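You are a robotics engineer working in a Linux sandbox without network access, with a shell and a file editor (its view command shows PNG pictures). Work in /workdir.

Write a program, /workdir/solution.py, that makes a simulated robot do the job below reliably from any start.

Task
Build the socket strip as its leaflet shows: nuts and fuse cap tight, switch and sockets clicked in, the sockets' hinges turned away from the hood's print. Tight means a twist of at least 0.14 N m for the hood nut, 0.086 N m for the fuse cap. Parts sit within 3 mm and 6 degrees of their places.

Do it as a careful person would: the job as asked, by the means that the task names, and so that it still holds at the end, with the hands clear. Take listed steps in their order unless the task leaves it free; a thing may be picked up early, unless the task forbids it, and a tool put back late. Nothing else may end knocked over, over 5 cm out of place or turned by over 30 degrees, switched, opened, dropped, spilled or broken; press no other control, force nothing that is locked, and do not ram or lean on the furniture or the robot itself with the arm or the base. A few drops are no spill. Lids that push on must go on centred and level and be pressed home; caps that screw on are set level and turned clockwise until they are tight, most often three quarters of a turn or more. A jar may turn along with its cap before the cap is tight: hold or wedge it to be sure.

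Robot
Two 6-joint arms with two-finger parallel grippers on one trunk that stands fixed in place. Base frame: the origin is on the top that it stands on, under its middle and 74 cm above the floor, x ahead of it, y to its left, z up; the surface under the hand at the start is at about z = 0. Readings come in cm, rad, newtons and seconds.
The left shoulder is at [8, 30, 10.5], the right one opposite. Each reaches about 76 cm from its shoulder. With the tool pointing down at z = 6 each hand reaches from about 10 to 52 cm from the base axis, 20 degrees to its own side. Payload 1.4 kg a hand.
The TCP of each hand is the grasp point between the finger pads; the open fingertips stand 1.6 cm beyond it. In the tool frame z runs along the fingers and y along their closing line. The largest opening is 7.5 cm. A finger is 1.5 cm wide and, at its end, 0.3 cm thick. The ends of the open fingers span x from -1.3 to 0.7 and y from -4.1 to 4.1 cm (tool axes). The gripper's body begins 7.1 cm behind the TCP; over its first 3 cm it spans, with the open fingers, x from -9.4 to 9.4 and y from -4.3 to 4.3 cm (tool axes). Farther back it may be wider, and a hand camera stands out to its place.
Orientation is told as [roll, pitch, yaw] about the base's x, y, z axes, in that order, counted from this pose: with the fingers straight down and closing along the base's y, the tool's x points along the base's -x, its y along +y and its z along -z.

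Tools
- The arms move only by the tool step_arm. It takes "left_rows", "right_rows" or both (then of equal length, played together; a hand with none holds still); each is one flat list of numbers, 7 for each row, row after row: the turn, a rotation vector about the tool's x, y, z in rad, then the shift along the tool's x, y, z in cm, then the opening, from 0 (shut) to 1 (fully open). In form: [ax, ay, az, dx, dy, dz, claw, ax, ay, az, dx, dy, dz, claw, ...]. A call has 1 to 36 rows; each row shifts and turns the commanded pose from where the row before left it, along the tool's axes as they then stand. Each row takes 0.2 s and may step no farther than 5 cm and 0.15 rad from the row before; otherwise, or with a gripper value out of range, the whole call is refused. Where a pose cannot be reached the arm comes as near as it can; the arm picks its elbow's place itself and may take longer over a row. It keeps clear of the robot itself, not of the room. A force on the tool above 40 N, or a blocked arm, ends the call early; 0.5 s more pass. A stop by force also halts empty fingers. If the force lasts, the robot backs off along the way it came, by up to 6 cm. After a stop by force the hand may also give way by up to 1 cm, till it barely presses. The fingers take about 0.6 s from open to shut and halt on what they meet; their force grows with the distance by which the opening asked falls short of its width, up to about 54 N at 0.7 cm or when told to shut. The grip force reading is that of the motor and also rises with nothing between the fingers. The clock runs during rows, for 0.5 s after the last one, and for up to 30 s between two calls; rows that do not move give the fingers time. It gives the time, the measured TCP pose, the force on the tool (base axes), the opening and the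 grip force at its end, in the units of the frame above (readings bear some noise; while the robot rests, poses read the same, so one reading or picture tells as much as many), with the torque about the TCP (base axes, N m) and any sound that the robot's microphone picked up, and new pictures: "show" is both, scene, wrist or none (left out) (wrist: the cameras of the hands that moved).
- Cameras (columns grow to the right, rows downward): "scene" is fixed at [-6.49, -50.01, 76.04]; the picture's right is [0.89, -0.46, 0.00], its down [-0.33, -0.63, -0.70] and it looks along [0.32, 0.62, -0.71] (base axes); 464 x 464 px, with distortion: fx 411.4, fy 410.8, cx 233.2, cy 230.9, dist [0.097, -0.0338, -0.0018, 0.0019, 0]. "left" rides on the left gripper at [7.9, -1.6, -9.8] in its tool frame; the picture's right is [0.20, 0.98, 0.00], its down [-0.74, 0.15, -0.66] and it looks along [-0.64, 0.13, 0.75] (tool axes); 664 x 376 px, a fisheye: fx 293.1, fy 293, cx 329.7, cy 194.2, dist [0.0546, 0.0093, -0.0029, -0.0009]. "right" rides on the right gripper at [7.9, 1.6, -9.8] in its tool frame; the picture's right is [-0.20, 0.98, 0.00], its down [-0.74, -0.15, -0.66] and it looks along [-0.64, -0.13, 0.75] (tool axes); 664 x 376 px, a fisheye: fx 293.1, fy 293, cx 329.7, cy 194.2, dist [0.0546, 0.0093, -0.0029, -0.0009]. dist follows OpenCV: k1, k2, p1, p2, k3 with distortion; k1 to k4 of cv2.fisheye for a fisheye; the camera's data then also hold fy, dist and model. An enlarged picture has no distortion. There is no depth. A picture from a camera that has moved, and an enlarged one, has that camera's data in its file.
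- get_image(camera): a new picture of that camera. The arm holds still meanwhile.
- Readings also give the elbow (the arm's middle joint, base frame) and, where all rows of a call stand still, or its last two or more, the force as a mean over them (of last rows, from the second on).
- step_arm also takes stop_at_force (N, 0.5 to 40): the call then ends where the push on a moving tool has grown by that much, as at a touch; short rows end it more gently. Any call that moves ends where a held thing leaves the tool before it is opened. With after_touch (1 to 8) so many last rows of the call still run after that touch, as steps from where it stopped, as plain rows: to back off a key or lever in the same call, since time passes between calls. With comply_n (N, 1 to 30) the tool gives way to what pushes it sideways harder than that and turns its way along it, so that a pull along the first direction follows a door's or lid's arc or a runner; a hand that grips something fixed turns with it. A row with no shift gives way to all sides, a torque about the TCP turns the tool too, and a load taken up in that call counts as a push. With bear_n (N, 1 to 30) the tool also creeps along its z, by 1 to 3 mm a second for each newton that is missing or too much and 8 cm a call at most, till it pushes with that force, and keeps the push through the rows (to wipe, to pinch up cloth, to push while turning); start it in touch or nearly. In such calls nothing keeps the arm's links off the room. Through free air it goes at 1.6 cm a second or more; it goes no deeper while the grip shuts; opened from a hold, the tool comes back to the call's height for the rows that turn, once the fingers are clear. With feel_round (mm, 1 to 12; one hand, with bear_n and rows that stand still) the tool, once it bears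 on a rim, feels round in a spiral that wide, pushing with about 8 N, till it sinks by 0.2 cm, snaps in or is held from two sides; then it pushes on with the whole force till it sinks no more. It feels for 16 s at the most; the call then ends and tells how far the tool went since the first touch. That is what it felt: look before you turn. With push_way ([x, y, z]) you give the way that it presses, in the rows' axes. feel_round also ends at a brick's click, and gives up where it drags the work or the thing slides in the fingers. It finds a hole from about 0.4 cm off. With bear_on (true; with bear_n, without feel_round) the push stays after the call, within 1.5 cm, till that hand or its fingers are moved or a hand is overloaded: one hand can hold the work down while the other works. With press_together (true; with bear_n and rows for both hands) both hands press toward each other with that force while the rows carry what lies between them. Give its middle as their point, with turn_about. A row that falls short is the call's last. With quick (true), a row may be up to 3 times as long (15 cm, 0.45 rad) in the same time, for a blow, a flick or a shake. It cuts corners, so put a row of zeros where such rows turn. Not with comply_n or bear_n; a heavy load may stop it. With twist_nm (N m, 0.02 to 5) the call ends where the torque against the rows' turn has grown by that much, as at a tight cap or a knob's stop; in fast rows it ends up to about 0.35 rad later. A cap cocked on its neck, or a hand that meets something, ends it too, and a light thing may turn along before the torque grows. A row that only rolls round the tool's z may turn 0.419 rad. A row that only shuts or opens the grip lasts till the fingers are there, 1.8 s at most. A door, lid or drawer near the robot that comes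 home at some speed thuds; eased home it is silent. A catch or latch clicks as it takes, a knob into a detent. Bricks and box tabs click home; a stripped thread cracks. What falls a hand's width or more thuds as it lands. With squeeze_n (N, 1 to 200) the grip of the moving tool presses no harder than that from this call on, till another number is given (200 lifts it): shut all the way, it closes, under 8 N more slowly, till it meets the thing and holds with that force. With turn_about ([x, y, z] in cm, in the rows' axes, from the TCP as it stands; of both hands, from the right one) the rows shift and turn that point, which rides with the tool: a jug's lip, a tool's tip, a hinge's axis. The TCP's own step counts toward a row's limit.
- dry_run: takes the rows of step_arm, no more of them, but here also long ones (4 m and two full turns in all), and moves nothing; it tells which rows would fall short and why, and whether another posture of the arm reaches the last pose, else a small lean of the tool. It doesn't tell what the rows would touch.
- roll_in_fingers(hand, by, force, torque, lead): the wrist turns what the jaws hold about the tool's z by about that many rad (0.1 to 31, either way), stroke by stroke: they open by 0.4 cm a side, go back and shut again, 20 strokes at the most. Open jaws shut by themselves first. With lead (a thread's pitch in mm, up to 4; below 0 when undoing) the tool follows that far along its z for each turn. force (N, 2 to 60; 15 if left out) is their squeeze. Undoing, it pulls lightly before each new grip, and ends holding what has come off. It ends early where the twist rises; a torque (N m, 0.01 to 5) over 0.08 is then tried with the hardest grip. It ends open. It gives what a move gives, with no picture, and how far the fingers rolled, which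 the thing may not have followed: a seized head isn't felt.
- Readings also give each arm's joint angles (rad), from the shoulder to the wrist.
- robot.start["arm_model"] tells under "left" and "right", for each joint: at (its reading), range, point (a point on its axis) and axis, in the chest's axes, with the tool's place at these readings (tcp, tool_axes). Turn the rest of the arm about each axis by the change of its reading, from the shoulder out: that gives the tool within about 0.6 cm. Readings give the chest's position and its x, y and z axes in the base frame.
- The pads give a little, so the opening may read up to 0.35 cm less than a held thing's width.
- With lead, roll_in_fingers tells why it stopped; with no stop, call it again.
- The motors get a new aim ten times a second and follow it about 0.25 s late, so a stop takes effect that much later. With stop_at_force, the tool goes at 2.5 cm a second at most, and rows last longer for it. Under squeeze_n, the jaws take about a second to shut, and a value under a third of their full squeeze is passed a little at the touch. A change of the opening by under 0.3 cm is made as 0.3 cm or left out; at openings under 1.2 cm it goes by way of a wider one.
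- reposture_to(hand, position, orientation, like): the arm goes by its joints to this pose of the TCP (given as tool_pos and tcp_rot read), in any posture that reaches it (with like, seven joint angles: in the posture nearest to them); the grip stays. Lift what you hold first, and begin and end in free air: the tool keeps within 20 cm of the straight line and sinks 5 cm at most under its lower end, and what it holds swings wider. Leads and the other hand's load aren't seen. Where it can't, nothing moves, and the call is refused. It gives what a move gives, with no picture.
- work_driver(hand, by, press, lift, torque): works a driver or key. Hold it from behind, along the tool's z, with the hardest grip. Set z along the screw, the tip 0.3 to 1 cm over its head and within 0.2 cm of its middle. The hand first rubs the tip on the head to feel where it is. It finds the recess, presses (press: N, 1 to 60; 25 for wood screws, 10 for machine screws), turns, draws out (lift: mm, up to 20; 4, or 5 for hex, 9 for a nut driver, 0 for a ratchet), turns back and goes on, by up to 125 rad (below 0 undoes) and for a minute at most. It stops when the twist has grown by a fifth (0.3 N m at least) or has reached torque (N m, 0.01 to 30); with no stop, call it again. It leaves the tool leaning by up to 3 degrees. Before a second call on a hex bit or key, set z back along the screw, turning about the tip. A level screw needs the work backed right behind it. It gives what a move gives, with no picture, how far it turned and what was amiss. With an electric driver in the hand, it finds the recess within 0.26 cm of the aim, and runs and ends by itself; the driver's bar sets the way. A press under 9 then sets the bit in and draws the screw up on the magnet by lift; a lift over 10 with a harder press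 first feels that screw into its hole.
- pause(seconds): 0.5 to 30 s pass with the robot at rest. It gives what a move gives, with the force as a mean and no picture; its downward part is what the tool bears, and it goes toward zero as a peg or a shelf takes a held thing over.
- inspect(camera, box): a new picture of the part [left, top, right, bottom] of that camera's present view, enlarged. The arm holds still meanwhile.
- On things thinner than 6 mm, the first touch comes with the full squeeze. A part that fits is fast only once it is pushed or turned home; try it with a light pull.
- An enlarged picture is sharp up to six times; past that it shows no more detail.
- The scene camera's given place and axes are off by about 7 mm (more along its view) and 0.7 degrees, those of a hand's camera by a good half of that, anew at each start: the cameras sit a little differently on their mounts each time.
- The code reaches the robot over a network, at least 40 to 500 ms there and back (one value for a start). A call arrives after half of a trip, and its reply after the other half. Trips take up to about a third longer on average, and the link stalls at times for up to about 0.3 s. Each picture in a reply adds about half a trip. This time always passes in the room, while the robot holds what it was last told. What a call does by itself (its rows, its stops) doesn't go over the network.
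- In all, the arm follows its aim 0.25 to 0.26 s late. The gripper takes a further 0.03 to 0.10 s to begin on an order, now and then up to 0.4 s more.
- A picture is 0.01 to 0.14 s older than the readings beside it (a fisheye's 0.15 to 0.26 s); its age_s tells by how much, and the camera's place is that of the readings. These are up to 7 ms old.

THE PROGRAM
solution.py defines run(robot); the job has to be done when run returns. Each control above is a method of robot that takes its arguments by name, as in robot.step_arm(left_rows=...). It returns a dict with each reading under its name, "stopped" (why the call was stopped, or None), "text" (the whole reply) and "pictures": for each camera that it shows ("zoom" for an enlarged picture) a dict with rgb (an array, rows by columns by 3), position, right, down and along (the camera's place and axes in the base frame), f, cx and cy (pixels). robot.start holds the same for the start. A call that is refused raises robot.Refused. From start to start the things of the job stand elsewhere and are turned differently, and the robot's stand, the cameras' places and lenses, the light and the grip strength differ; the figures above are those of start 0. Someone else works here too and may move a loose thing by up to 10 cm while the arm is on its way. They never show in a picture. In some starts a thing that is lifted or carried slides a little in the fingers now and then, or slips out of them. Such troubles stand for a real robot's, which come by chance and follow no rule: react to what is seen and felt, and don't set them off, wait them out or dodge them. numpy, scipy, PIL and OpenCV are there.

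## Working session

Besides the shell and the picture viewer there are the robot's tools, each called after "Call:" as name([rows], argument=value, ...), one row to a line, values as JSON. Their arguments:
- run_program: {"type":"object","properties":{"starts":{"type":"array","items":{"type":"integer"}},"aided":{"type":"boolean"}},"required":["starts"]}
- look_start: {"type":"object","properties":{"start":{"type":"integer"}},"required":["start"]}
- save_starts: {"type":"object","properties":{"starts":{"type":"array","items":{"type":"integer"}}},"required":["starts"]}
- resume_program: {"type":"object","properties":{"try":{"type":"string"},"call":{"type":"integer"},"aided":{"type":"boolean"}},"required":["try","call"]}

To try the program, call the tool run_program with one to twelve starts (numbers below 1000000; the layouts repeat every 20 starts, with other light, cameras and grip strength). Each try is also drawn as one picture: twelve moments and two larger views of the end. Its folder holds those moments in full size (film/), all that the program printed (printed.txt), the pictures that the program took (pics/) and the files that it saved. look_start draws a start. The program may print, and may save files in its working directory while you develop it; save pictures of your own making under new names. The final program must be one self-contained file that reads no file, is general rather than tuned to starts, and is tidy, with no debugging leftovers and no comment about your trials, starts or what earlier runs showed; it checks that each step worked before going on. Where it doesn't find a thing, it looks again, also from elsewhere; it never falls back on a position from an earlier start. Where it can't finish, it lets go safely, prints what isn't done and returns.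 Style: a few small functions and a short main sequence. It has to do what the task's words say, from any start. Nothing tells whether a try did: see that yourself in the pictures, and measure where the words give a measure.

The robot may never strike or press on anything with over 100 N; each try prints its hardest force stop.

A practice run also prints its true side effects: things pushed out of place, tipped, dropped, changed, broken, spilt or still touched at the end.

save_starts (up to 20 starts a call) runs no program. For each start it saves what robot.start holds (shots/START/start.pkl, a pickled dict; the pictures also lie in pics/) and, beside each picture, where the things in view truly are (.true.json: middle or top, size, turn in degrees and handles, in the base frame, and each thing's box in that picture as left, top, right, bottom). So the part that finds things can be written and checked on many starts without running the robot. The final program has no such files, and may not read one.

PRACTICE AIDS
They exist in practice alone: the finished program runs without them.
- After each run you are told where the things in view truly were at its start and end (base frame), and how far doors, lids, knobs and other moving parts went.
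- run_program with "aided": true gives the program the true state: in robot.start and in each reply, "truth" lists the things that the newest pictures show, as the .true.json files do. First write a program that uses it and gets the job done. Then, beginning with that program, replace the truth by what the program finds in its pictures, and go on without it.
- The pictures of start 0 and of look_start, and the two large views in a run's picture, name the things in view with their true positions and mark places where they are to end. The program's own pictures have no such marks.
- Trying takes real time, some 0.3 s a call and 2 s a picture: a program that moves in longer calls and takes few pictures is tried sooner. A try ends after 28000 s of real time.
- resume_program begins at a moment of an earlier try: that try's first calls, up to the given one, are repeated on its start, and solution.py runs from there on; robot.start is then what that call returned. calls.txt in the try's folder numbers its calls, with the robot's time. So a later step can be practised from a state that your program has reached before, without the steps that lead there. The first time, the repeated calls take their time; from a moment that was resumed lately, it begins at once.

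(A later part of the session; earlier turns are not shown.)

```bash
cd /workdir && cat src/h_scene.py src/j_plan.py src/k_search.py
```

```text
# ---------------------------------------------------------------- what is known of the workplace


class Scene:
    """The arms and the parts. Parts that are seated become one shape with the strip."""

    def __init__(self, robot):
        self.robot = robot
        self.arms = [Arm(robot, hand) for hand in ("left", "right")]
        self.arms[0].partner, self.arms[1].partner = self.arms[::-1]
        self.strip, self.holder = Part("base", base_shape(), 360), Part("holder", holder_shape(), 90)
        self.kit = kit()
        self.fuse = next(part for part in self.kit if part.kind == "fuse")
        self.parts = [self.strip, self.holder, *self.kit]
        self.calibration = Calibration(self.arms, self.parts)
        self.seated, self.spots = [], []
        self.set_workplace(None)

    def set_workplace(self, frame):
        """Note where the leaflet stands, and with it all else that is fixed."""
        self.workplace, self.fixtures = frame, []
        for shapes, place in ((mount_shapes(), shift()), (workplace_shapes(), frame)):
            for shape in shapes if place is not None else []:
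                self.fixtures.append(Part("fixture", shape, 360))
                self.fixtures[-1].frame = place

    def make_room(self, part):
        """The leaflet's foot cannot be where a part has been seen to stand."""
        x, y, _ = apply(inv(self.workplace) @ part.frame, part.shape.points).T
        self.set_workplace(self.workplace @ shift(np.clip(x[abs(y) < 21].max(initial=-1) + 0.1, 0, 1)))

    def lying(self, but=None):
        """The parts that are known to be on the table."""
        held = [arm.load for arm in self.arms]
        return [part for part in self.parts if part.frame is not None and part is not but and part not in held]

    def obstacles(self, but):
        return self.lying(but) + self.fixtures

    def seat(self, part):
        self.seated.append(part)
        part.frame = None
        solids = [moved(each.seat, solid) for each in self.seated for solid in each.shape.solids]
        self.strip.shape = Shape(solids + base_shape().solids)
        if part.kind == "hood":
            self.strip.name = "strip"

    def around(self, picture, body):
        """The bodies that may hide a body in the picture, or show behind it."""
        arm = picture.arm
        bodies = [part.body for part in self.lying()]
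        if arm.load:
            bodies.append(Body(arm.load.shape, picture.tool @ arm.grip))
        low, high = picture.bounds(body)
        near = [picture.fingers]
        for other in bodies:
            first, last = picture.bounds(other)
            if other.shape is not body.shape and (first < high).all() and (last > low).all():
                near.append(other)
        return near

    def match(self, picture, body, spread):
        """Fit a body whose pose has this covariance: roughly first if it may be far off."""
        others, prior, size = self.around(picture, body), body.frame, np.ptp(body.shape.points, axis=0).max()
        reach = min(2.5 * np.sqrt(np.diag(spread)[:3].max()), size / 2 + 0.3, 4)
        if reach > 0.6:
            body = body._replace(frame=slide(picture, body, others, reach))
        swing = size * np.sqrt(spread[5, 5]) * picture.f / norm(prior[:3, 3] - picture.eye)
        fit = refine(picture, body, others, prior, spread, (40, 28, 20, 12, 6, 3)[0 if size < 10 and swing > 25 else 2:])
        if size > 10:
            frame = scan(picture, body._replace(frame=fit.frame), others, 6)
            way = shift((inv(fit.frame) @ frame)[0, 3])
            if abs(way[0, 3]) > 0.1:
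                fit = best([fit, refine(picture, body._replace(frame=frame), others, prior @ way, spread)])
        return fit

    def measure(self, picture, part, least=GOOD):
        """Fit a part where it is thought to be; a good fit corrects its place and the arm's error."""
        spread, level = self.calibration.expect(picture, part)[1], np.diag([1, 1, 1, 0.15, 0.15, 1])
        # A lean must fit clearly better than none, as edges that run side by side are easily mixed up.
        fit = max((self.match(picture, part.body, each) for each in (spread, level @ spread @ level)), key=lambda fit:
                  fit.quality - 0.012 * norm(twist(inv(part.frame) @ fit.frame)[3:5] / np.sqrt(np.diag(spread)[3:5])))
        seen = inv(picture.tool) @ fit.frame
        if fit.quality > least:
            if not part.is_near(fit.frame, 0.9, 8):
                self.calibration.forget(part, 3, 10)
            self.calibration.learn(picture, part, fit)
        return fit._replace(frame=picture.tool @ seen)

    def spot(self, pictures, part, middle, reach, closely=False):
        """The best fit of a part that stands within reach of the middle; closely, in a new picture of each likely place."""
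        found, others = [(0, Fit(None, 0, 0, None))], self.obstacles(but=part)
        for score, frames in likely_places(pictures, part, middle[:2], reach, others)[:3 if closely else 8]:
            if score + SURE < max(merit for merit, _ in found) - 0.2:
                break
            if part is self.strip and self.seated:
                frames = [frame for frame in frames if abs(heading(inv(part.frame) @ frame)) <= 90]
            picture = max(pictures, key=lambda picture: clarity(picture, part, frames[0]))
            if closely:
                picture = picture.arm.picture(apply(frames[0], part.centre), part.radius + 2.5)
            doubt = np.degrees(self.calibration.doubt(picture.arm))
            spread = leeway([0.5, 0.5, 0.12 + 0.3 * doubt], [1 + doubt, 1 + doubt, 3 if part.is_long else 10])
            fit = best(self.match(picture, Body(part.shape, frame), spread) for frame in frames)
            if fit.count > 12 and not any(within(other, other.frame, apply(fit.frame, part.centre), 0) for other in others):
                found.append((score + fit.quality, fit))
        return max(found, key=lambda pair: pair[0])[1]

    def place(self, part, frame, pictures):
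        """Take a part to stand at about the frame, and measure it in the pictures that show it."""
        part.frame = flat(frame)
        self.calibration.forget(part, 3, 10)
        for picture in sorted(pictures, key=lambda picture: -clarity(picture, part, part.frame))[:8]:
            if (visibility(picture, apply(part.frame, part.shape.points)[None]) > 0.1).mean() > 0.75:
                self.measure(picture, part)
                for each in pictures:
                    each.update()
        if part is self.holder:
            self.fuse.frame = part.frame @ shift(z=0.4)
# ---------------------------------------------------------------- choosing an arm and a grip

# In a part's frame: where the fingertips go, which way the tool faces, and the part's width between the fingers.
Hold = namedtuple("Hold", "tips yaw width")
HOLDS = {
    "bar": [Hold((0, 0, 0.3), yaw, 0.6) for yaw in (0, 180)],
    "gland": [Hold((-2.05, 0, 0.7), 0, 2.77), Hold((-1.5, 0, 0.75), 180, 2.77)],
    "block": [Hold((0, 0, 0.85), yaw, 1.8 if yaw % 180 else 3.8) for yaw in range(0, 360, 90)],
    "hood": [Hold((0, 0, 1.6), yaw, 6) for yaw in (0, 180)],
    "nut": [Hold((0, 0, 0.3), yaw, 2.14) for yaw in range(0, 360, 30)],
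    "fuse": [Hold((0, 0, 2.1), yaw, 0.6) for yaw in range(0, 360, 30)],
    "cap": [Hold((0, 0, 0.6), yaw, 1.94) for yaw in range(0, 360, 30)],
    "switch": [Hold((0, 0, 1.35), yaw, 3.3) for yaw in (0, 180)],
    "socket": [Hold((0, 0, 3.07), yaw, 4.35) for yaw in (90, 270)],
}
TILTS, LEANS = (0, 10, 20, 30, 40, -15, -30), (0, 8, -8, 16, -16)
Grip = namedtuple("Grip", "cost arm hold tilt lean gape goal", defaults=[0, 0, None, None])


def tool_for(hold, tilt=0, lean=0):
    """The tool's pose in the part's frame, tilted about the fingers' closing line and leaned to a side."""
    rise = np.abs(np.sin(np.radians([tilt, lean]))) @ [0.5, hold.width / 3 * (hold.tips[2] < 1)]
    return shift(z=rise) @ pointing(hold.tips, hold.yaw, tilt) @ spin(x=lean) @ shift(z=-FINGERTIP)


def holding(part, grip):
    """The tool's pose once the fingers are shut. Only a bar is narrow enough to follow their lean."""
    return tool_for(grip.hold, grip.tilt, 0 if part.kind == "bar" else grip.lean)


def clearance(scene, part, tool, width):
    """The gap, up to 1 cm, between the hand and everything but the part."""
    hand = hand_shape(round(width, 1))
    gap = min(1, 3 * apply(tool, hand.points)[:, 2].min())
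    for other in scene.obstacles(but=part):
        if other.shape.gap(apply(inv(other.frame), tool[None, :3, 3]), 17) < 17:
            gap = other.shape.gap(apply(inv(other.frame) @ tool, hand.wire), gap)
            gap = hand.gap(apply(inv(tool) @ other.frame, other.shape.points), gap)
    return gap


def risk(scene, arm, part, tool, width, rise=2.5):
    """How undesirable it is to have the hand there and rise from there: infinite if it cannot be."""
    room = arm.room(tool)
    room = min(room, arm.room(shift(z=rise) @ tool)) if room > 0 else 0
    gap = clearance(scene, part, tool, width) if room > ROOM / 2 else -1
    if gap < -0.4:
        return np.inf
    snags = sum(np.exp(-norm(arm.solve(tool) - snag) ** 2 / 0.15) for snag in arm.snags)
    cramped = max(15 - norm((tool[:3, 3] - arm.chain.foot)[:2]), 0) / 2
    return 0.15 / room + 10 * (1 - gap) ** 3 + 20 * snags + cramped


def ranked(grips):
    return sorted((grip for grip in grips if grip.cost < np.inf), key=lambda grip: grip.cost)


def leaning(grips):
    return [grip._replace(cost=grip.cost + (lean / 5) ** 2, lean=lean) for grip in grips for lean in LEANS]


def taking(scene, part, start, grips, most=8):
    """The best of the grips that can be had with the part at the start; among others the fingers open less."""
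    found = []
    for grip in ranked(grips):
        if len(found) >= most and grip.cost > found[most - 1].cost:
            break
        for spare, extra in ((1.4, 0), (0.7, 2)):
            gape = min(grip.hold.width + spare, WIDEST)
            cost = risk(scene, grip.arm, part, start @ tool_for(grip.hold, grip.tilt, grip.lean), gape, 1.8)
            found = ranked([*found, grip._replace(cost=grip.cost + cost + extra, gape=gape)])
            if cost < 3:
                break
    return found[:most]


def leaving(scene, part, grip, goals):
    """The grip with the best of the goals for it to leave the part at."""
    costs = [risk(scene, grip.arm, part, goal @ holding(part, grip), grip.hold.width + 0.3) for goal in goals]
    return grip._replace(cost=grip.cost + min(costs), goal=goals[np.argmin(costs)])


def seating_grips(scene, part):
    """The grips with which the part can be brought to the mouth of its seat: upright, unless the part is round."""
    mouth = shift(z=FITS[part.kind].entry) @ scene.strip.frame @ part.seat
    goals = [mouth @ spin(z=turn) for turn in range(0, 360, part.symmetry or 30)]
    holds, grips = HOLDS[part.kind], []
    for arm, tilt in itertools.product(scene.arms, [0] if part.symmetry else TILTS[:3]):
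        if part.symmetry:
            grips += [leaving(scene, part, Grip(0, arm, hold), goals) for hold in holds]
        elif part.kind == "fuse" or len(yaw_span(arm, apply(mouth, (0, 0, 0.5)))) > 12:
            grip = leaving(scene, part, Grip((tilt / 8) ** 2, arm, holds[0], tilt), goals)
            grips += [grip._replace(hold=hold, goal=grip.goal @ spin(z=-hold.yaw)) for hold in holds]
    return ranked(grips)


def yaw_span(arm, point):
    """The longest run of headings, clockwise in steps of 10 degrees, in which the hand can stand over a point."""
    runs = itertools.groupby(range(360, -361, -10), lambda yaw: arm.room(pointing(point, yaw)) > 0.08)
    return max((list(yaws) for fine, yaws in runs if fine), key=len, default=[])


def free_places(scene, part):
    """Poses on the open table between the arms and the strip where the part would have room."""
    x, y = scene.strip.frame[:2, 3]
    spots = itertools.product(np.arange(17, x + 13, 2.0), np.arange(y - 28, y + 28, 2.0))
    places = [shift(*spot) @ spin(z=turn) for spot in spots for turn in range(0, 360, 30)]
    outline = part.shape.points * [1, 1, 0] if part.is_long else disc(part.radius, [0], MAT, sides=8).points
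    outline = np.vstack([outline * share + [0, 0, 0.2] for share in (0, 0.3, 0.6, 1)])[::1 + len(outline) // 20]
    points = np.array([apply(place, outline) for place in places])
    room = np.full(len(places), 2.5)
    for other in scene.obstacles(but=part):
        local = apply(inv(other.frame), points)
        outside = np.maximum(other.low - local, local - other.high)[..., :2]
        room = np.minimum(room, norm(np.maximum(outside, 0), axis=2).min(1))
    return [place for place, gap in zip(places, room) if gap >= max(np.sort(room)[-200], 1)]


def relay_grips(scene, part, seating):
    """Grips that bring the part to a free place from which a seating grip can take it."""
    grips = [Grip((tilt / 15) ** 2, arm, hold, tilt) for arm in scene.arms for hold in HOLDS[part.kind] for tilt in TILTS]
    seating = [grip for grip in seating if grip.cost < seating[0].cost + 2][:None if part.symmetry else 1]
    places, found = free_places(scene, part), []
    ease = [max(grip.arm.room(place @ tool_for(grip.hold, grip.tilt)) for grip in seating) for place in places]
    for grip in taking(scene, part, part.frame, leaning(grips) if part.symmetry else grips, 24):
        tool = holding(part, grip)
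        merit = [min(room, grip.arm.room(place @ tool), 0.3) - 0.002 * norm((place - part.frame)[:2, 3])
                 for place, room in zip(places, ease)]
        goals = [places[index] for index in np.argsort(merit)[-12:]]
        goals = [goal for goal in goals if any(then.cost < seating[0].cost + 3 for then in taking(scene, part, goal, seating, 1))]
        found += [leaving(scene, part, grip, goals)] if goals else []
    return ranked(found)


def load_gap(arm, angles):
    """How far the load stays from the middle of the robot's pole and arms."""
    if not arm.load:
        return np.inf
    robot = np.vstack([arm.chain.spine(angles)[:24], arm.partner.spine, POLE])
    local = apply(inv(arm.tool_at(angles) @ arm.grip), robot)
    return norm(local - np.clip(local, arm.load.low, arm.load.high), axis=1).min()


def can_reach(arm, tool):
    """Whether the arm and its load can get to a pose without meeting the robot, once the other arm is out of the way."""
    park(arm.partner)
    with contextlib.suppress(Failure):
        route = way_to(arm, tool)
        return all(load_gap(arm, angles) >= min(load_gap(arm, arm.read) - 0.5, 8) for angles in route) and arm.allows(route)


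def grip_options(scene, part):
    """Grips for a part, the best first, and whether they can seat it; if not, they have a free place as their goal."""
    seating = seating_grips(scene, part)
    direct = taking(scene, part, part.frame, leaning(seating) if part.kind == "bar" else seating)
    easy = [grip for grip in direct if grip.cost < seating[0].cost + 6]
    yield from ((grip, True) for grip in easy)
    options = [(grip.cost, grip, True) for grip in direct[len(easy):]]
    if seating and part is not scene.fuse:
        options += [(grip.cost + seating[0].cost + 3, grip, False) for grip in relay_grips(scene, part, seating)]
    yield from (option[1:] for option in sorted(options, key=lambda option: option[0]))


def choose_grip(scene, part):
    for grip, direct in grip_options(scene, part):
        if can_reach(grip.arm, part.frame @ tool_for(grip.hold, grip.tilt, grip.lean)):
            return grip, direct
    raise Failure(f"no hand can take the {part.name}")
# ---------------------------------------------------------------- finding things

# The order in which parts are looked for: those that could be taken for others come first.
SEARCH_ORDER = ["hood", "socket", "switch", "block", "cap", "holder", "bar", "gland", "nut"]
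WORK_AREA = (-26, 2.5, 0), np.array([26, 34.5])  # its middle, from the leaflet's foot, and half its size
EYE_HEIGHT = 26


def viewpoints(scene, points, earlier):
    """Arms and tool poses for looking at points on the table: the best first, and not as pictures were taken before."""
    middle, options = np.mean(points, axis=0) * [1, 1, 0], []
    arms = [arm for arm in scene.arms if arm.load] or scene.arms
    for arm, yaw, tilt, side in itertools.product(arms, range(0, 360, 20), (-15, 0, 15, 30, 45), (-0.45, 0, 0.45)):
        tool = pointing((0, 0, 0), yaw, tilt)
        ray = (tool @ arm.mount)[:3, :3] @ (side, -0.45, 1)
        tool = shift(*middle + EYE_HEIGHT * ray / ray[2] - (tool @ arm.mount)[:3, 3]) @ tool
        tool = shift(z=max(CRUISE + 1 - lowest(arm, tool), 0)) @ tool
        if arm.room(tool) > ROOM and norm((tool[:3, 3] - arm.chain.foot)[:2]) > 21:
            across, down, depth = apply(inv(tool @ arm.mount), points).T
            angles, hidden = arm.solve(tool), arm.load is not None and arm.load.kind == "hood" and not side
            cost = 25 * (1 - (ray[2] / norm(ray)) ** 4) + 12 * np.hypot(across / depth, 1.8 * (down / depth + 0.45)).max()
            cost += sum(15 * max(1 - norm(angles - picture.read), 0) for picture in earlier if picture.arm is arm)
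            cost += 2 * norm(angles - arm.read) + 50 * (hidden or load_gap(arm, angles) < 9)
            options.append((cost, arm, tool))
    return [option[1:] for option in sorted(options, key=lambda option: option[0])]


def view(scene, points, earlier=()):
    """A list with a wide picture of points on the table; it is empty if no hand can get there."""
    for arm, tool in viewpoints(scene, points, earlier)[:12]:
        if clearance(scene, arm.load, tool, WIDEST) == 1 and can_reach(arm, tool):
            if not arm.load:
                arm.opening = WIDEST
            with contextlib.suppress(Failure):
                travel(arm, tool)
            return [arm.picture(apply(arm.tool @ arm.mount, (0, 0, 10)), 1000)]
    return []


def search(scene, part, hints=()):
    """Look for a part where it was or seems to be, then all over the work area; returns the pictures that this took."""
    part = scene.holder if part is scene.fuse else part
    near = [] if part.frame is None else [part.ends(part.frame)] * 3
    pictures, least = [], GOOD if part is scene.strip else SURE
    for points in near + [[spot] for spot in [*hints, *scene.spots * 2]]:
        for _ in range(3):
            latest = view(scene, points, pictures)
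            pictures += latest
            fit = latest and scene.spot(latest, part, np.mean(points, axis=0), 18, closely=not part.is_long)
            if not fit or fit.quality < least - 0.12:
                break
            if fit.quality > least and clarity(latest[0], part, fit.frame) > 0.1:
                scene.place(part, fit.frame, pictures[-2:])
                return pictures
            points = part.ends(fit.frame)
    raise Failure(f"the {part.name} is not to be seen")


def find_workplace(scene, pictures):
    """The workplace reaches from the yellow line on the base's right to the wooden foot of the leaflet behind it."""
    x, y = scene.strip.frame[:2, 3]
    ahead, right = level_grid((x + 10, y - 14), (x + 36, y + 14), 0), level_grid((x - 15, y - 44), (x + 15, y - 18), 0)
    wood, yellow = likeness(pictures, ahead, WOOD).mean(0), likeness(pictures, right, YELLOW).mean(1)
    rise = wood[GRID:] - wood[:-GRID]
    if min(rise.max(), yellow.max()) < 0.08:
        raise Failure("the bounds of the workplace are not to be seen")
    scene.set_workplace(shift(ahead[0, rise.argmax(), 0] + 0.2, right[yellow.argmax(), 0, 1] + 31.1))


def find_part(scene, pictures, part):
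    """Find a part in pictures of the work area. Black ones, which look like shadows, always get a closer look."""
    middle, reach = apply(scene.workplace, WORK_AREA[0]), WORK_AREA[1]
    fit = scene.spot(pictures, part, middle, reach)
    if fit.quality > SURE and SIGNS[part.name][0] != BLACK:
        return scene.place(part, fit.frame, pictures)
    frames = [fit.frame] if fit.quality > FAIR else []
    frames += [tries[0] for _, tries in likely_places(pictures, part, middle[:2], reach, scene.obstacles(but=part))[:4]]
    search(scene, part, [apply(frame, part.centre) for frame in frames])


def survey(scene):
    """Find the base, look over the work area round it and note where the parts are."""
    scene.arms[0].reset_aims()
    for arm in scene.arms:
        park(arm)
        if not any(find_fingers(arm.picture(arm.tool[:3, 3], radius)) for radius in (5.6, 7, 4.8)):
            raise Failure(f"the {arm.hand} camera does not show its fingers")
    scene.spots = [(32, y, 0) for y in (20, 5, 35, -10, 50, -25)]
    pictures = search(scene, scene.strip)
    rows = [[(x, y, 0) for x in (-18, -2, 14)][::way] for y, way in ((28, 1), (10, -1), (-8, 1), (-26, -1))]
    scene.spots = list(scene.strip.frame[:3, 3] + np.vstack(rows))
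    for spot in scene.spots[::-1]:
        pictures += view(scene, [spot])
    scene.place(scene.strip, scene.strip.frame, pictures)
    find_workplace(scene, pictures)
    for part in (part for kind in SEARCH_ORDER for part in scene.parts if part.kind == kind):
        find_part(scene, pictures, part)
    for picture in pictures:
        picture.update()
    find_workplace(scene, pictures)


def confirm(scene, arm, part, least):
    """Look closely at a part under the hand and correct its place; returns whether it was seen there."""
    in_holder = part is scene.fuse and part.frame[2, 3] < 1
    part = scene.holder if in_holder else part
    picture = arm.picture(part.middle, max(part.radius + 1.5, 4.5))
    scene.calibration.forget(part, 0.4, 4)
    fit = scene.match(picture, part.body, scene.calibration.expect(picture, part)[1])
    if part.frame[2, 3] < 0.2 and part.radius < 4:
        rival = scene.spot([picture], part, part.middle, 2.5)
        if rival.quality > max(fit.quality + 0.015, least) and not part.is_near(rival.frame, 0.5, 10):
            fit, part.frame = rival, flat(rival.frame)
    if fit.quality > least:
        scene.measure(picture, part, FAIR)
        scene.make_room(part)
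    if in_holder:
        scene.fuse.frame = part.frame @ shift(z=0.4)
    return fit.quality > least
```

```bash
cd /workdir && cat src/l_work.py src/m_fit.py
```

```text
# ---------------------------------------------------------------- picking and placing

SQUEEZE = {"fuse": 15, "hood": 30}
HARDEST = 200


def in_fingers(arm, along, turn):
    """The covariance of the load's pose: it can slide along the pads and turn about the closing line."""
    back = np.kron(np.eye(2), arm.grip[:3, :3].T)
    return back @ leeway([along, 0.07, 0.6 * along], [0.2 + 0.25 * turn, turn, 0.5 + 0.25 * turn]) @ back.T


def measure_load(scene, picture, along, turn):
    """Fit the part in the hand; a good fit corrects the grip."""
    arm = picture.arm
    fit = scene.match(picture, Body(arm.load.shape, picture.tool @ arm.grip), in_fingers(arm, along, turn))
    seen = fit.quality > (FAINT if arm.load is scene.fuse else GOOD)
    if seen:
        arm.grip = inv(picture.tool) @ fit.frame
    return seen


def look_at_load(scene, arm):
    """Find how the load lies in the fingers, even if it has slid."""
    part = arm.load
    picture = arm.picture(apply(arm.tool @ arm.grip, (part.low + part.high) / 2), max(part.radius + 1.5, 4))
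    return measure_load(scene, picture, 0.2, 1) or measure_load(scene, picture, 0.6, 10)


def grasp(arm, tool, width, squeeze):
    """Bring the open fingers round something that is so wide, and close them."""
    move(arm, shift(z=0.25) @ tool)
    settle(arm, tool, 0.12, 2)
    if norm((arm.tool - tool)[:3, 3] * [1, 1, 0.7]) > 0.5:
        arm.snags.append(arm.read)
        raise Failure(f"the {arm.hand} hand does not get to its grip")
    set_fingers(arm, 0, squeeze_n=squeeze)
    if abs(arm.width + 0.05 - width) > 0.4:
        set_fingers(arm, min(max(width, arm.width) + 1, WIDEST))
        raise Failure(f"the {arm.hand} fingers missed their grip")


def reach_for(scene, part, grip, least):
    """Bring the open hand over a part; returns whether that is seen where it was thought to be."""
    before, tool = part.frame, tool_for(grip.hold, grip.tilt, grip.lean)
    grip.arm.opening = grip.gape
    travel(grip.arm, raised(grip.arm, part.frame @ tool, part.frame[2, 3] + part.high[2] + 1))
    if not confirm(scene, grip.arm, part, least):
        search(scene, part)
        return False
    return part.is_near(before, 1.5, 12)


def pick(scene, part, grip):
    arm = grip.arm
    grasp(arm, part.frame @ tool_for(grip.hold, grip.tilt, grip.lean), grip.hold.width, SQUEEZE.get(part.kind, 45))
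    # The pads centre the part; the rest is as the hand has met it.
    ideal, met = inv(holding(part, grip)), inv(arm.tool) @ part.frame
    along, _, down = apply(met, grip.hold.tips) - apply(ideal, grip.hold.tips)
    arm.load, arm.grip = part, shift(along, 0, down) @ ideal
    if part.frame[2, 3] > 0.2:
        ease_up(arm, 2)
    travel(arm, raised(arm, arm.tool))
    if not look_at_load(scene, arm):
        raise Failure(f"the {part.name} is not to be seen in the fingers")


def release(arm):
    """Open the fingers a little round the load."""
    part = arm.load
    part.frame, arm.load = arm.tool @ arm.grip, None
    arm.play([arm.read])
    set_fingers(arm, WIDEST if part.kind == "hood" else max(arm.width + 0.8, 1.3))


def let_go(arm):
    """Release the load and draw the fingers off it."""
    part = arm.load
    release(arm)
    ease_up(arm, apply(part.frame, part.shape.points)[:, 2].max() - lowest(arm, arm.tool) + 0.8)


def put_down(scene, arm, place):
    part = arm.load
    travel(arm, shift(z=1) @ place @ inv(arm.grip))
    arm.play(shaking(straight(arm, arm.tool, shift(z=-0.15) @ place @ inv(arm.grip), 0.2), 1.2, 0.6))
    let_go(arm)
    part.frame = flat(part.frame)


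def set_aside(scene, arm):
    put_down(scene, arm, max(free_places(scene, arm.load), key=lambda place: arm.room(place @ inv(arm.grip))))


def fetch(scene, part):
    """Take the part in a grip that can seat it, by way of a free place if need be; returns the arm."""
    least = SURE
    for _ in range(7):
        for arm in scene.arms:
            if arm.load is part:
                return arm
        if part.frame is None:
            search(scene, part)
        grip, direct = choose_grip(scene, part)
        if direct:
            part.seat = inv(scene.strip.frame) @ shift(z=-FITS[part.kind].entry) @ grip.goal
        if not reach_for(scene, part, grip, least if part.frame[2, 3] < 0.2 or part is scene.fuse else FAIR):
            least = GOOD
            continue
        pick(scene, part, grip)
        if not direct:
            put_down(scene, grip.arm, grip.goal)
    raise Failure(f"the {part.name} cannot be brought to hand")
# ---------------------------------------------------------------- bringing parts into their seats

# Heights over the seat at which a part first meets it and at which it comes to rest, and the spacing of trial spots.
# A part with a square foot goes in with one corner first: that corner, its dips in degrees and how far inside it starts.
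Fitting = namedtuple("Fitting", "entry rest spacing corner dips insets", defaults=[(0, 0)] * 3)
FITS = {
    "bar": Fitting(0.58, 0, 0),
    "gland": Fitting(1.8, 0, 0.06, (0.13, 1.29), (12, 8), (0.14, 0.25)),
    "block": Fitting(0.5, 0.1, 0.06, (0.9, 1.9), (10, 5), (0.25, 0.25)),
    "hood": Fitting(1.9, 0, 0.1),
    "nut": Fitting(1.7, 0.6, 0.06),
    "fuse": Fitting(2.63, 1.6, 0.035),
    "cap": Fitting(0.76, 0.55, 0.035),
    "switch": Fitting(1.78, 0.7, 0.06, (0.98, 1.39), (8, 6), (0.25, 0.25)),
    "socket": Fitting(1.33, 0.2, 0.035),
}


def seat_picture(scene, arm, part):
    return arm.picture(apply(scene.strip.frame @ part.seat, (0, 0, 0.5 + FITS[part.kind].entry)),
                       min(max(part.radius + 2, 6), 12))


def look_at_seat(scene, arm, part, least=FAINT):
    """A picture of a part's seat, and where that is."""
    picture = seat_picture(scene, arm, part)
    scene.calibration.forget(scene.strip, 0.4, 2)
    strip = scene.measure(picture, scene.strip, least)
    if strip.quality < least:
        raise Failure("the strip is not where it was")
    return picture, strip.frame @ part.seat


def sight(scene, arm, least=FAINT):
    """Look at the load and the strip together; returns where the load's seat is."""
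    picture, goal = look_at_seat(scene, arm, arm.load, least)
    if not measure_load(scene, picture, 0.1, 0.7):
        look_at_load(scene, arm)
    return goal


def seating(scene, arm, part, heights):
    """Look for a part that was let go at these heights over its seat; returns the seat and its pose from there."""
    picture, goal = look_at_seat(scene, arm, part)
    spread = leeway([0.23, 0.2, 0.23], 3) if part.symmetry else leeway([0.05, 0.05, 0.23], 1)
    fit = best(scene.match(picture, Body(part.shape, goal @ shift(z=z)), spread) for z in heights)
    if fit.quality < FAIR:
        part.frame, part.entered = flat(goal), False
        raise Failure(f"the {part.name} is not to be seen at its seat")
    part.frame = fit.frame
    return goal, inv(goal) @ fit.frame


def trace(arm, goal, tool, places, step=0.1, size=1.2):
    """Shake the tool along a line of places; they are shifts of its pose in the goal's frame."""
    places = np.array(places, float)
    way = [np.linspace(a, b, 2 + int(norm(b - a) / step))[1:] for a, b in zip(places, places[1:])]
    arm.play(shaking([arm.solve(goal @ shift(*place) @ tool) for place in np.vstack(way)], size, size))


def approach(scene, arm):
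    """Carry the load to its seat. A socket's pins need more height; the hood stays aside, as it would hide the strip."""
    part = arm.load
    over = shift(z=FITS[part.kind].entry + (1.8 if part.kind == "socket" else 1)) @ scene.strip.frame @ part.seat @ inv(arm.grip)
    if part.kind == "hood":
        side = scene.strip.frame[:3, 1] * np.sign(scene.strip.frame[:3, 1] @ (arm.chain.foot - over[:3, 3]))
        over = raised(arm, shift(*8 * side) @ over, 6.7)
    travel(arm, over)


def hover(scene, arm):
    """Bring the load over its seat; returns where that is. In doubt, the strip is looked for from higher up."""
    approach(scene, arm)
    try:
        goal = sight(scene, arm, GOOD)
    except Failure:
        search(scene, scene.strip)
        approach(scene, arm)
        goal = sight(scene, arm)
    if arm.load.kind == "hood":
        move(arm, raised(arm, goal @ inv(arm.grip), 6.4))
        trace(arm, goal, inv(arm.grip), [(0, 0, 6), (0, 0, FITS["hood"].entry + 0.5)], 0.3)
    return goal


def is_fast(scene, arm):
    """Pull lightly at the load and set it back; returns whether the strip came along with it."""
    def height():
        picture = seat_picture(scene, arm, arm.load)
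        strip = scene.match(picture, scene.strip.body, leeway([0.2, 0.2, 0.35], [2, 2, 1]))
        return (inv(strip.frame) @ picture.tool @ arm.grip)[2, 3]
    before, start = height(), arm.tool
    ease_up(arm, 0.9)
    gained = height() - before
    arm.play(shaking(straight(arm, arm.tool, shift(z=-0.1) @ start, 0.25), 1.2, 0.8))
    return gained < 0.3


def offset(arm, goal):
    """Where the load is from its goal."""
    return (inv(goal) @ arm.tool @ arm.grip)[:3, 3]


def level_way(top, bottom):
    return [shift(z=z) for z in [top] * 4 + list(np.linspace(top, bottom, max(8, int((top - bottom) / 0.17))))]


def corner_way(fit, sides):
    """Poses over the seat: a corner dips in, slides into the mouth's corner, and the part comes upright."""
    keys = np.array([(-1, 0.35, 1), (-1, -0.3, 1), (0.5, -0.35, 1), (0.6, -0.65, 0), (0.3, -0.75, 0)])
    corner, insets, dips = np.multiply(sides, [fit.corner, fit.insets, fit.dips])
    way = []
    for share in [0] * 5 + list(np.linspace(0, 4, 30)):
        inset, z, dip = (np.interp(share, range(5), column) for column in keys.T)
        way.append(shift(*corner + inset * insets, fit.entry + z) @ spin(-dip * dips[1], dip * dips[0]) @ shift(*-corner))
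    return way


def corner_ways(scene, arm, goal):
    """The ways in with a corner first for which the hand has room, the best first."""
    part, fit = arm.load, FITS[arm.load.kind]
    ways = [corner_way(fit, sides) for sides in itertools.product((1, -1), repeat=2)]
    costs = [risk(scene, arm, part, goal @ shift(z=0.15) @ way[12] @ inv(arm.grip), arm.width) for way in ways]
    upright = level_way(fit.entry + 0.4, fit.entry - 0.75)
    return [ways[index] for index in np.argsort(costs) if costs[index] < np.inf] or [upright]


def peck(arm, goal, spot, way):
    """Follow a way down on a spot of the goal with the load; returns where it has got to."""
    arm.play(shaking([arm.solve(goal @ shift(*spot) @ frame @ inv(arm.grip)) for frame in way], 1.8, 1.3))
    return offset(arm, goal)


def spiral(count, spacing):
    return spacing * np.sqrt(count) * np.array([np.cos(2.4 * count), np.sin(2.4 * count)])


def sunk(fit):
    """How far below its first touch a part is surely in the mouth of its seat."""
    return min(0.6 * (fit.entry - fit.rest), 0.33)


def tip_in(scene, arm, goal):
    """Get a square foot into the mouth of its seat, one corner first; returns where the seat is."""
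    fit, ways = FITS[arm.load.kind], corner_ways(scene, arm, goal)
    for tries in range(8):
        peck(arm, goal, spiral(tries // 2, fit.spacing), ways[tries % len(ways)])
        goal = sight(scene, arm)
        if offset(arm, goal)[2] < fit.entry - sunk(fit):
            return goal
    raise Failure(f"the {arm.load.name} does not enter its seat")


def tap_round(arm, goal, spots, drop):
    """Tap spot after spot with the load; returns whether it went down by the drop into the mouth of its seat."""
    fit, bias = FITS[arm.load.kind], np.zeros(2)
    for tries, spot in enumerate(spots):
        top = max(offset(arm, goal)[2], fit.entry + 0.4)
        *landed, height = peck(arm, goal, spot - bias, level_way(top, fit.entry - max(drop + 0.45, 0.75)))
        if height < fit.entry - drop:
            return True
        bias += np.clip(landed - spot, -0.2, 0.2) / (tries + 1.5)
    return False


def sight_in_touch(scene, arm):
    """Where the seat is, seen with the load on its rim; that height corrects the distance, which is seen poorly."""
    goal = sight(scene, arm)
    ray, error = (arm.tool @ arm.mount - arm.tool @ arm.grip)[:3, 3], offset(arm, goal)[2] - FITS[arm.load.kind].entry
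    return shift(*ray / ray[2] * error * (abs(error) < 0.45)) @ goal


def tap_in(scene, arm, goal):
    """Get the load into the mouth of its seat; returns where that is.

    The cap drops so little that it first touches beside the mouth, to have a height to compare with."""
    kind, fit = arm.load.kind, FITS[arm.load.kind]
    if kind != "hood" and tap_round(arm, goal, [np.array([0.2 * (kind == "cap"), 0])], 0.53):
        return goal
    for turn in range(3 if kind == "hood" else 6):
        if kind == "hood":
            goal, spots = hover(scene, arm) if turn else goal, [spiral(max(count - 1, 0), fit.spacing) for count in range(8)]
        else:
            goal, spots = sight_in_touch(scene, arm), [spiral(6 * turn + count, fit.spacing * count / 5) for count in range(6)]
        if tap_round(arm, goal, spots, sunk(fit)):
            return goal
    raise Failure(f"the {arm.load.name} does not enter its seat")


def sink(arm, goal):
    """Work the load down from the mouth of its seat; returns whether it got to where it comes to rest."""
    fit, misses = FITS[arm.load.kind], 0
    place = offset(arm, goal)
    while place[2] > fit.rest + 0.2 and misses < 10:
        way = level_way(place[2] + 0.3 * (misses > 0), max(place[2] - 0.7, fit.rest - 0.4))
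        reached = peck(arm, goal, place[:2] + spiral(misses, fit.spacing), way)
        place, misses = (reached, 0) if reached[2] < max(place[2] - 0.25, fit.rest + 0.2) else (place, misses + 1)
    return not misses


def insert(scene, arm):
    """Bring the load from wherever it is into its seat; returns whether it went all the way down."""
    goal = (tip_in if any(FITS[arm.load.kind].dips) else tap_in)(scene, arm, hover(scene, arm))
    return arm.load.kind == "cap" or sink(arm, goal)
```

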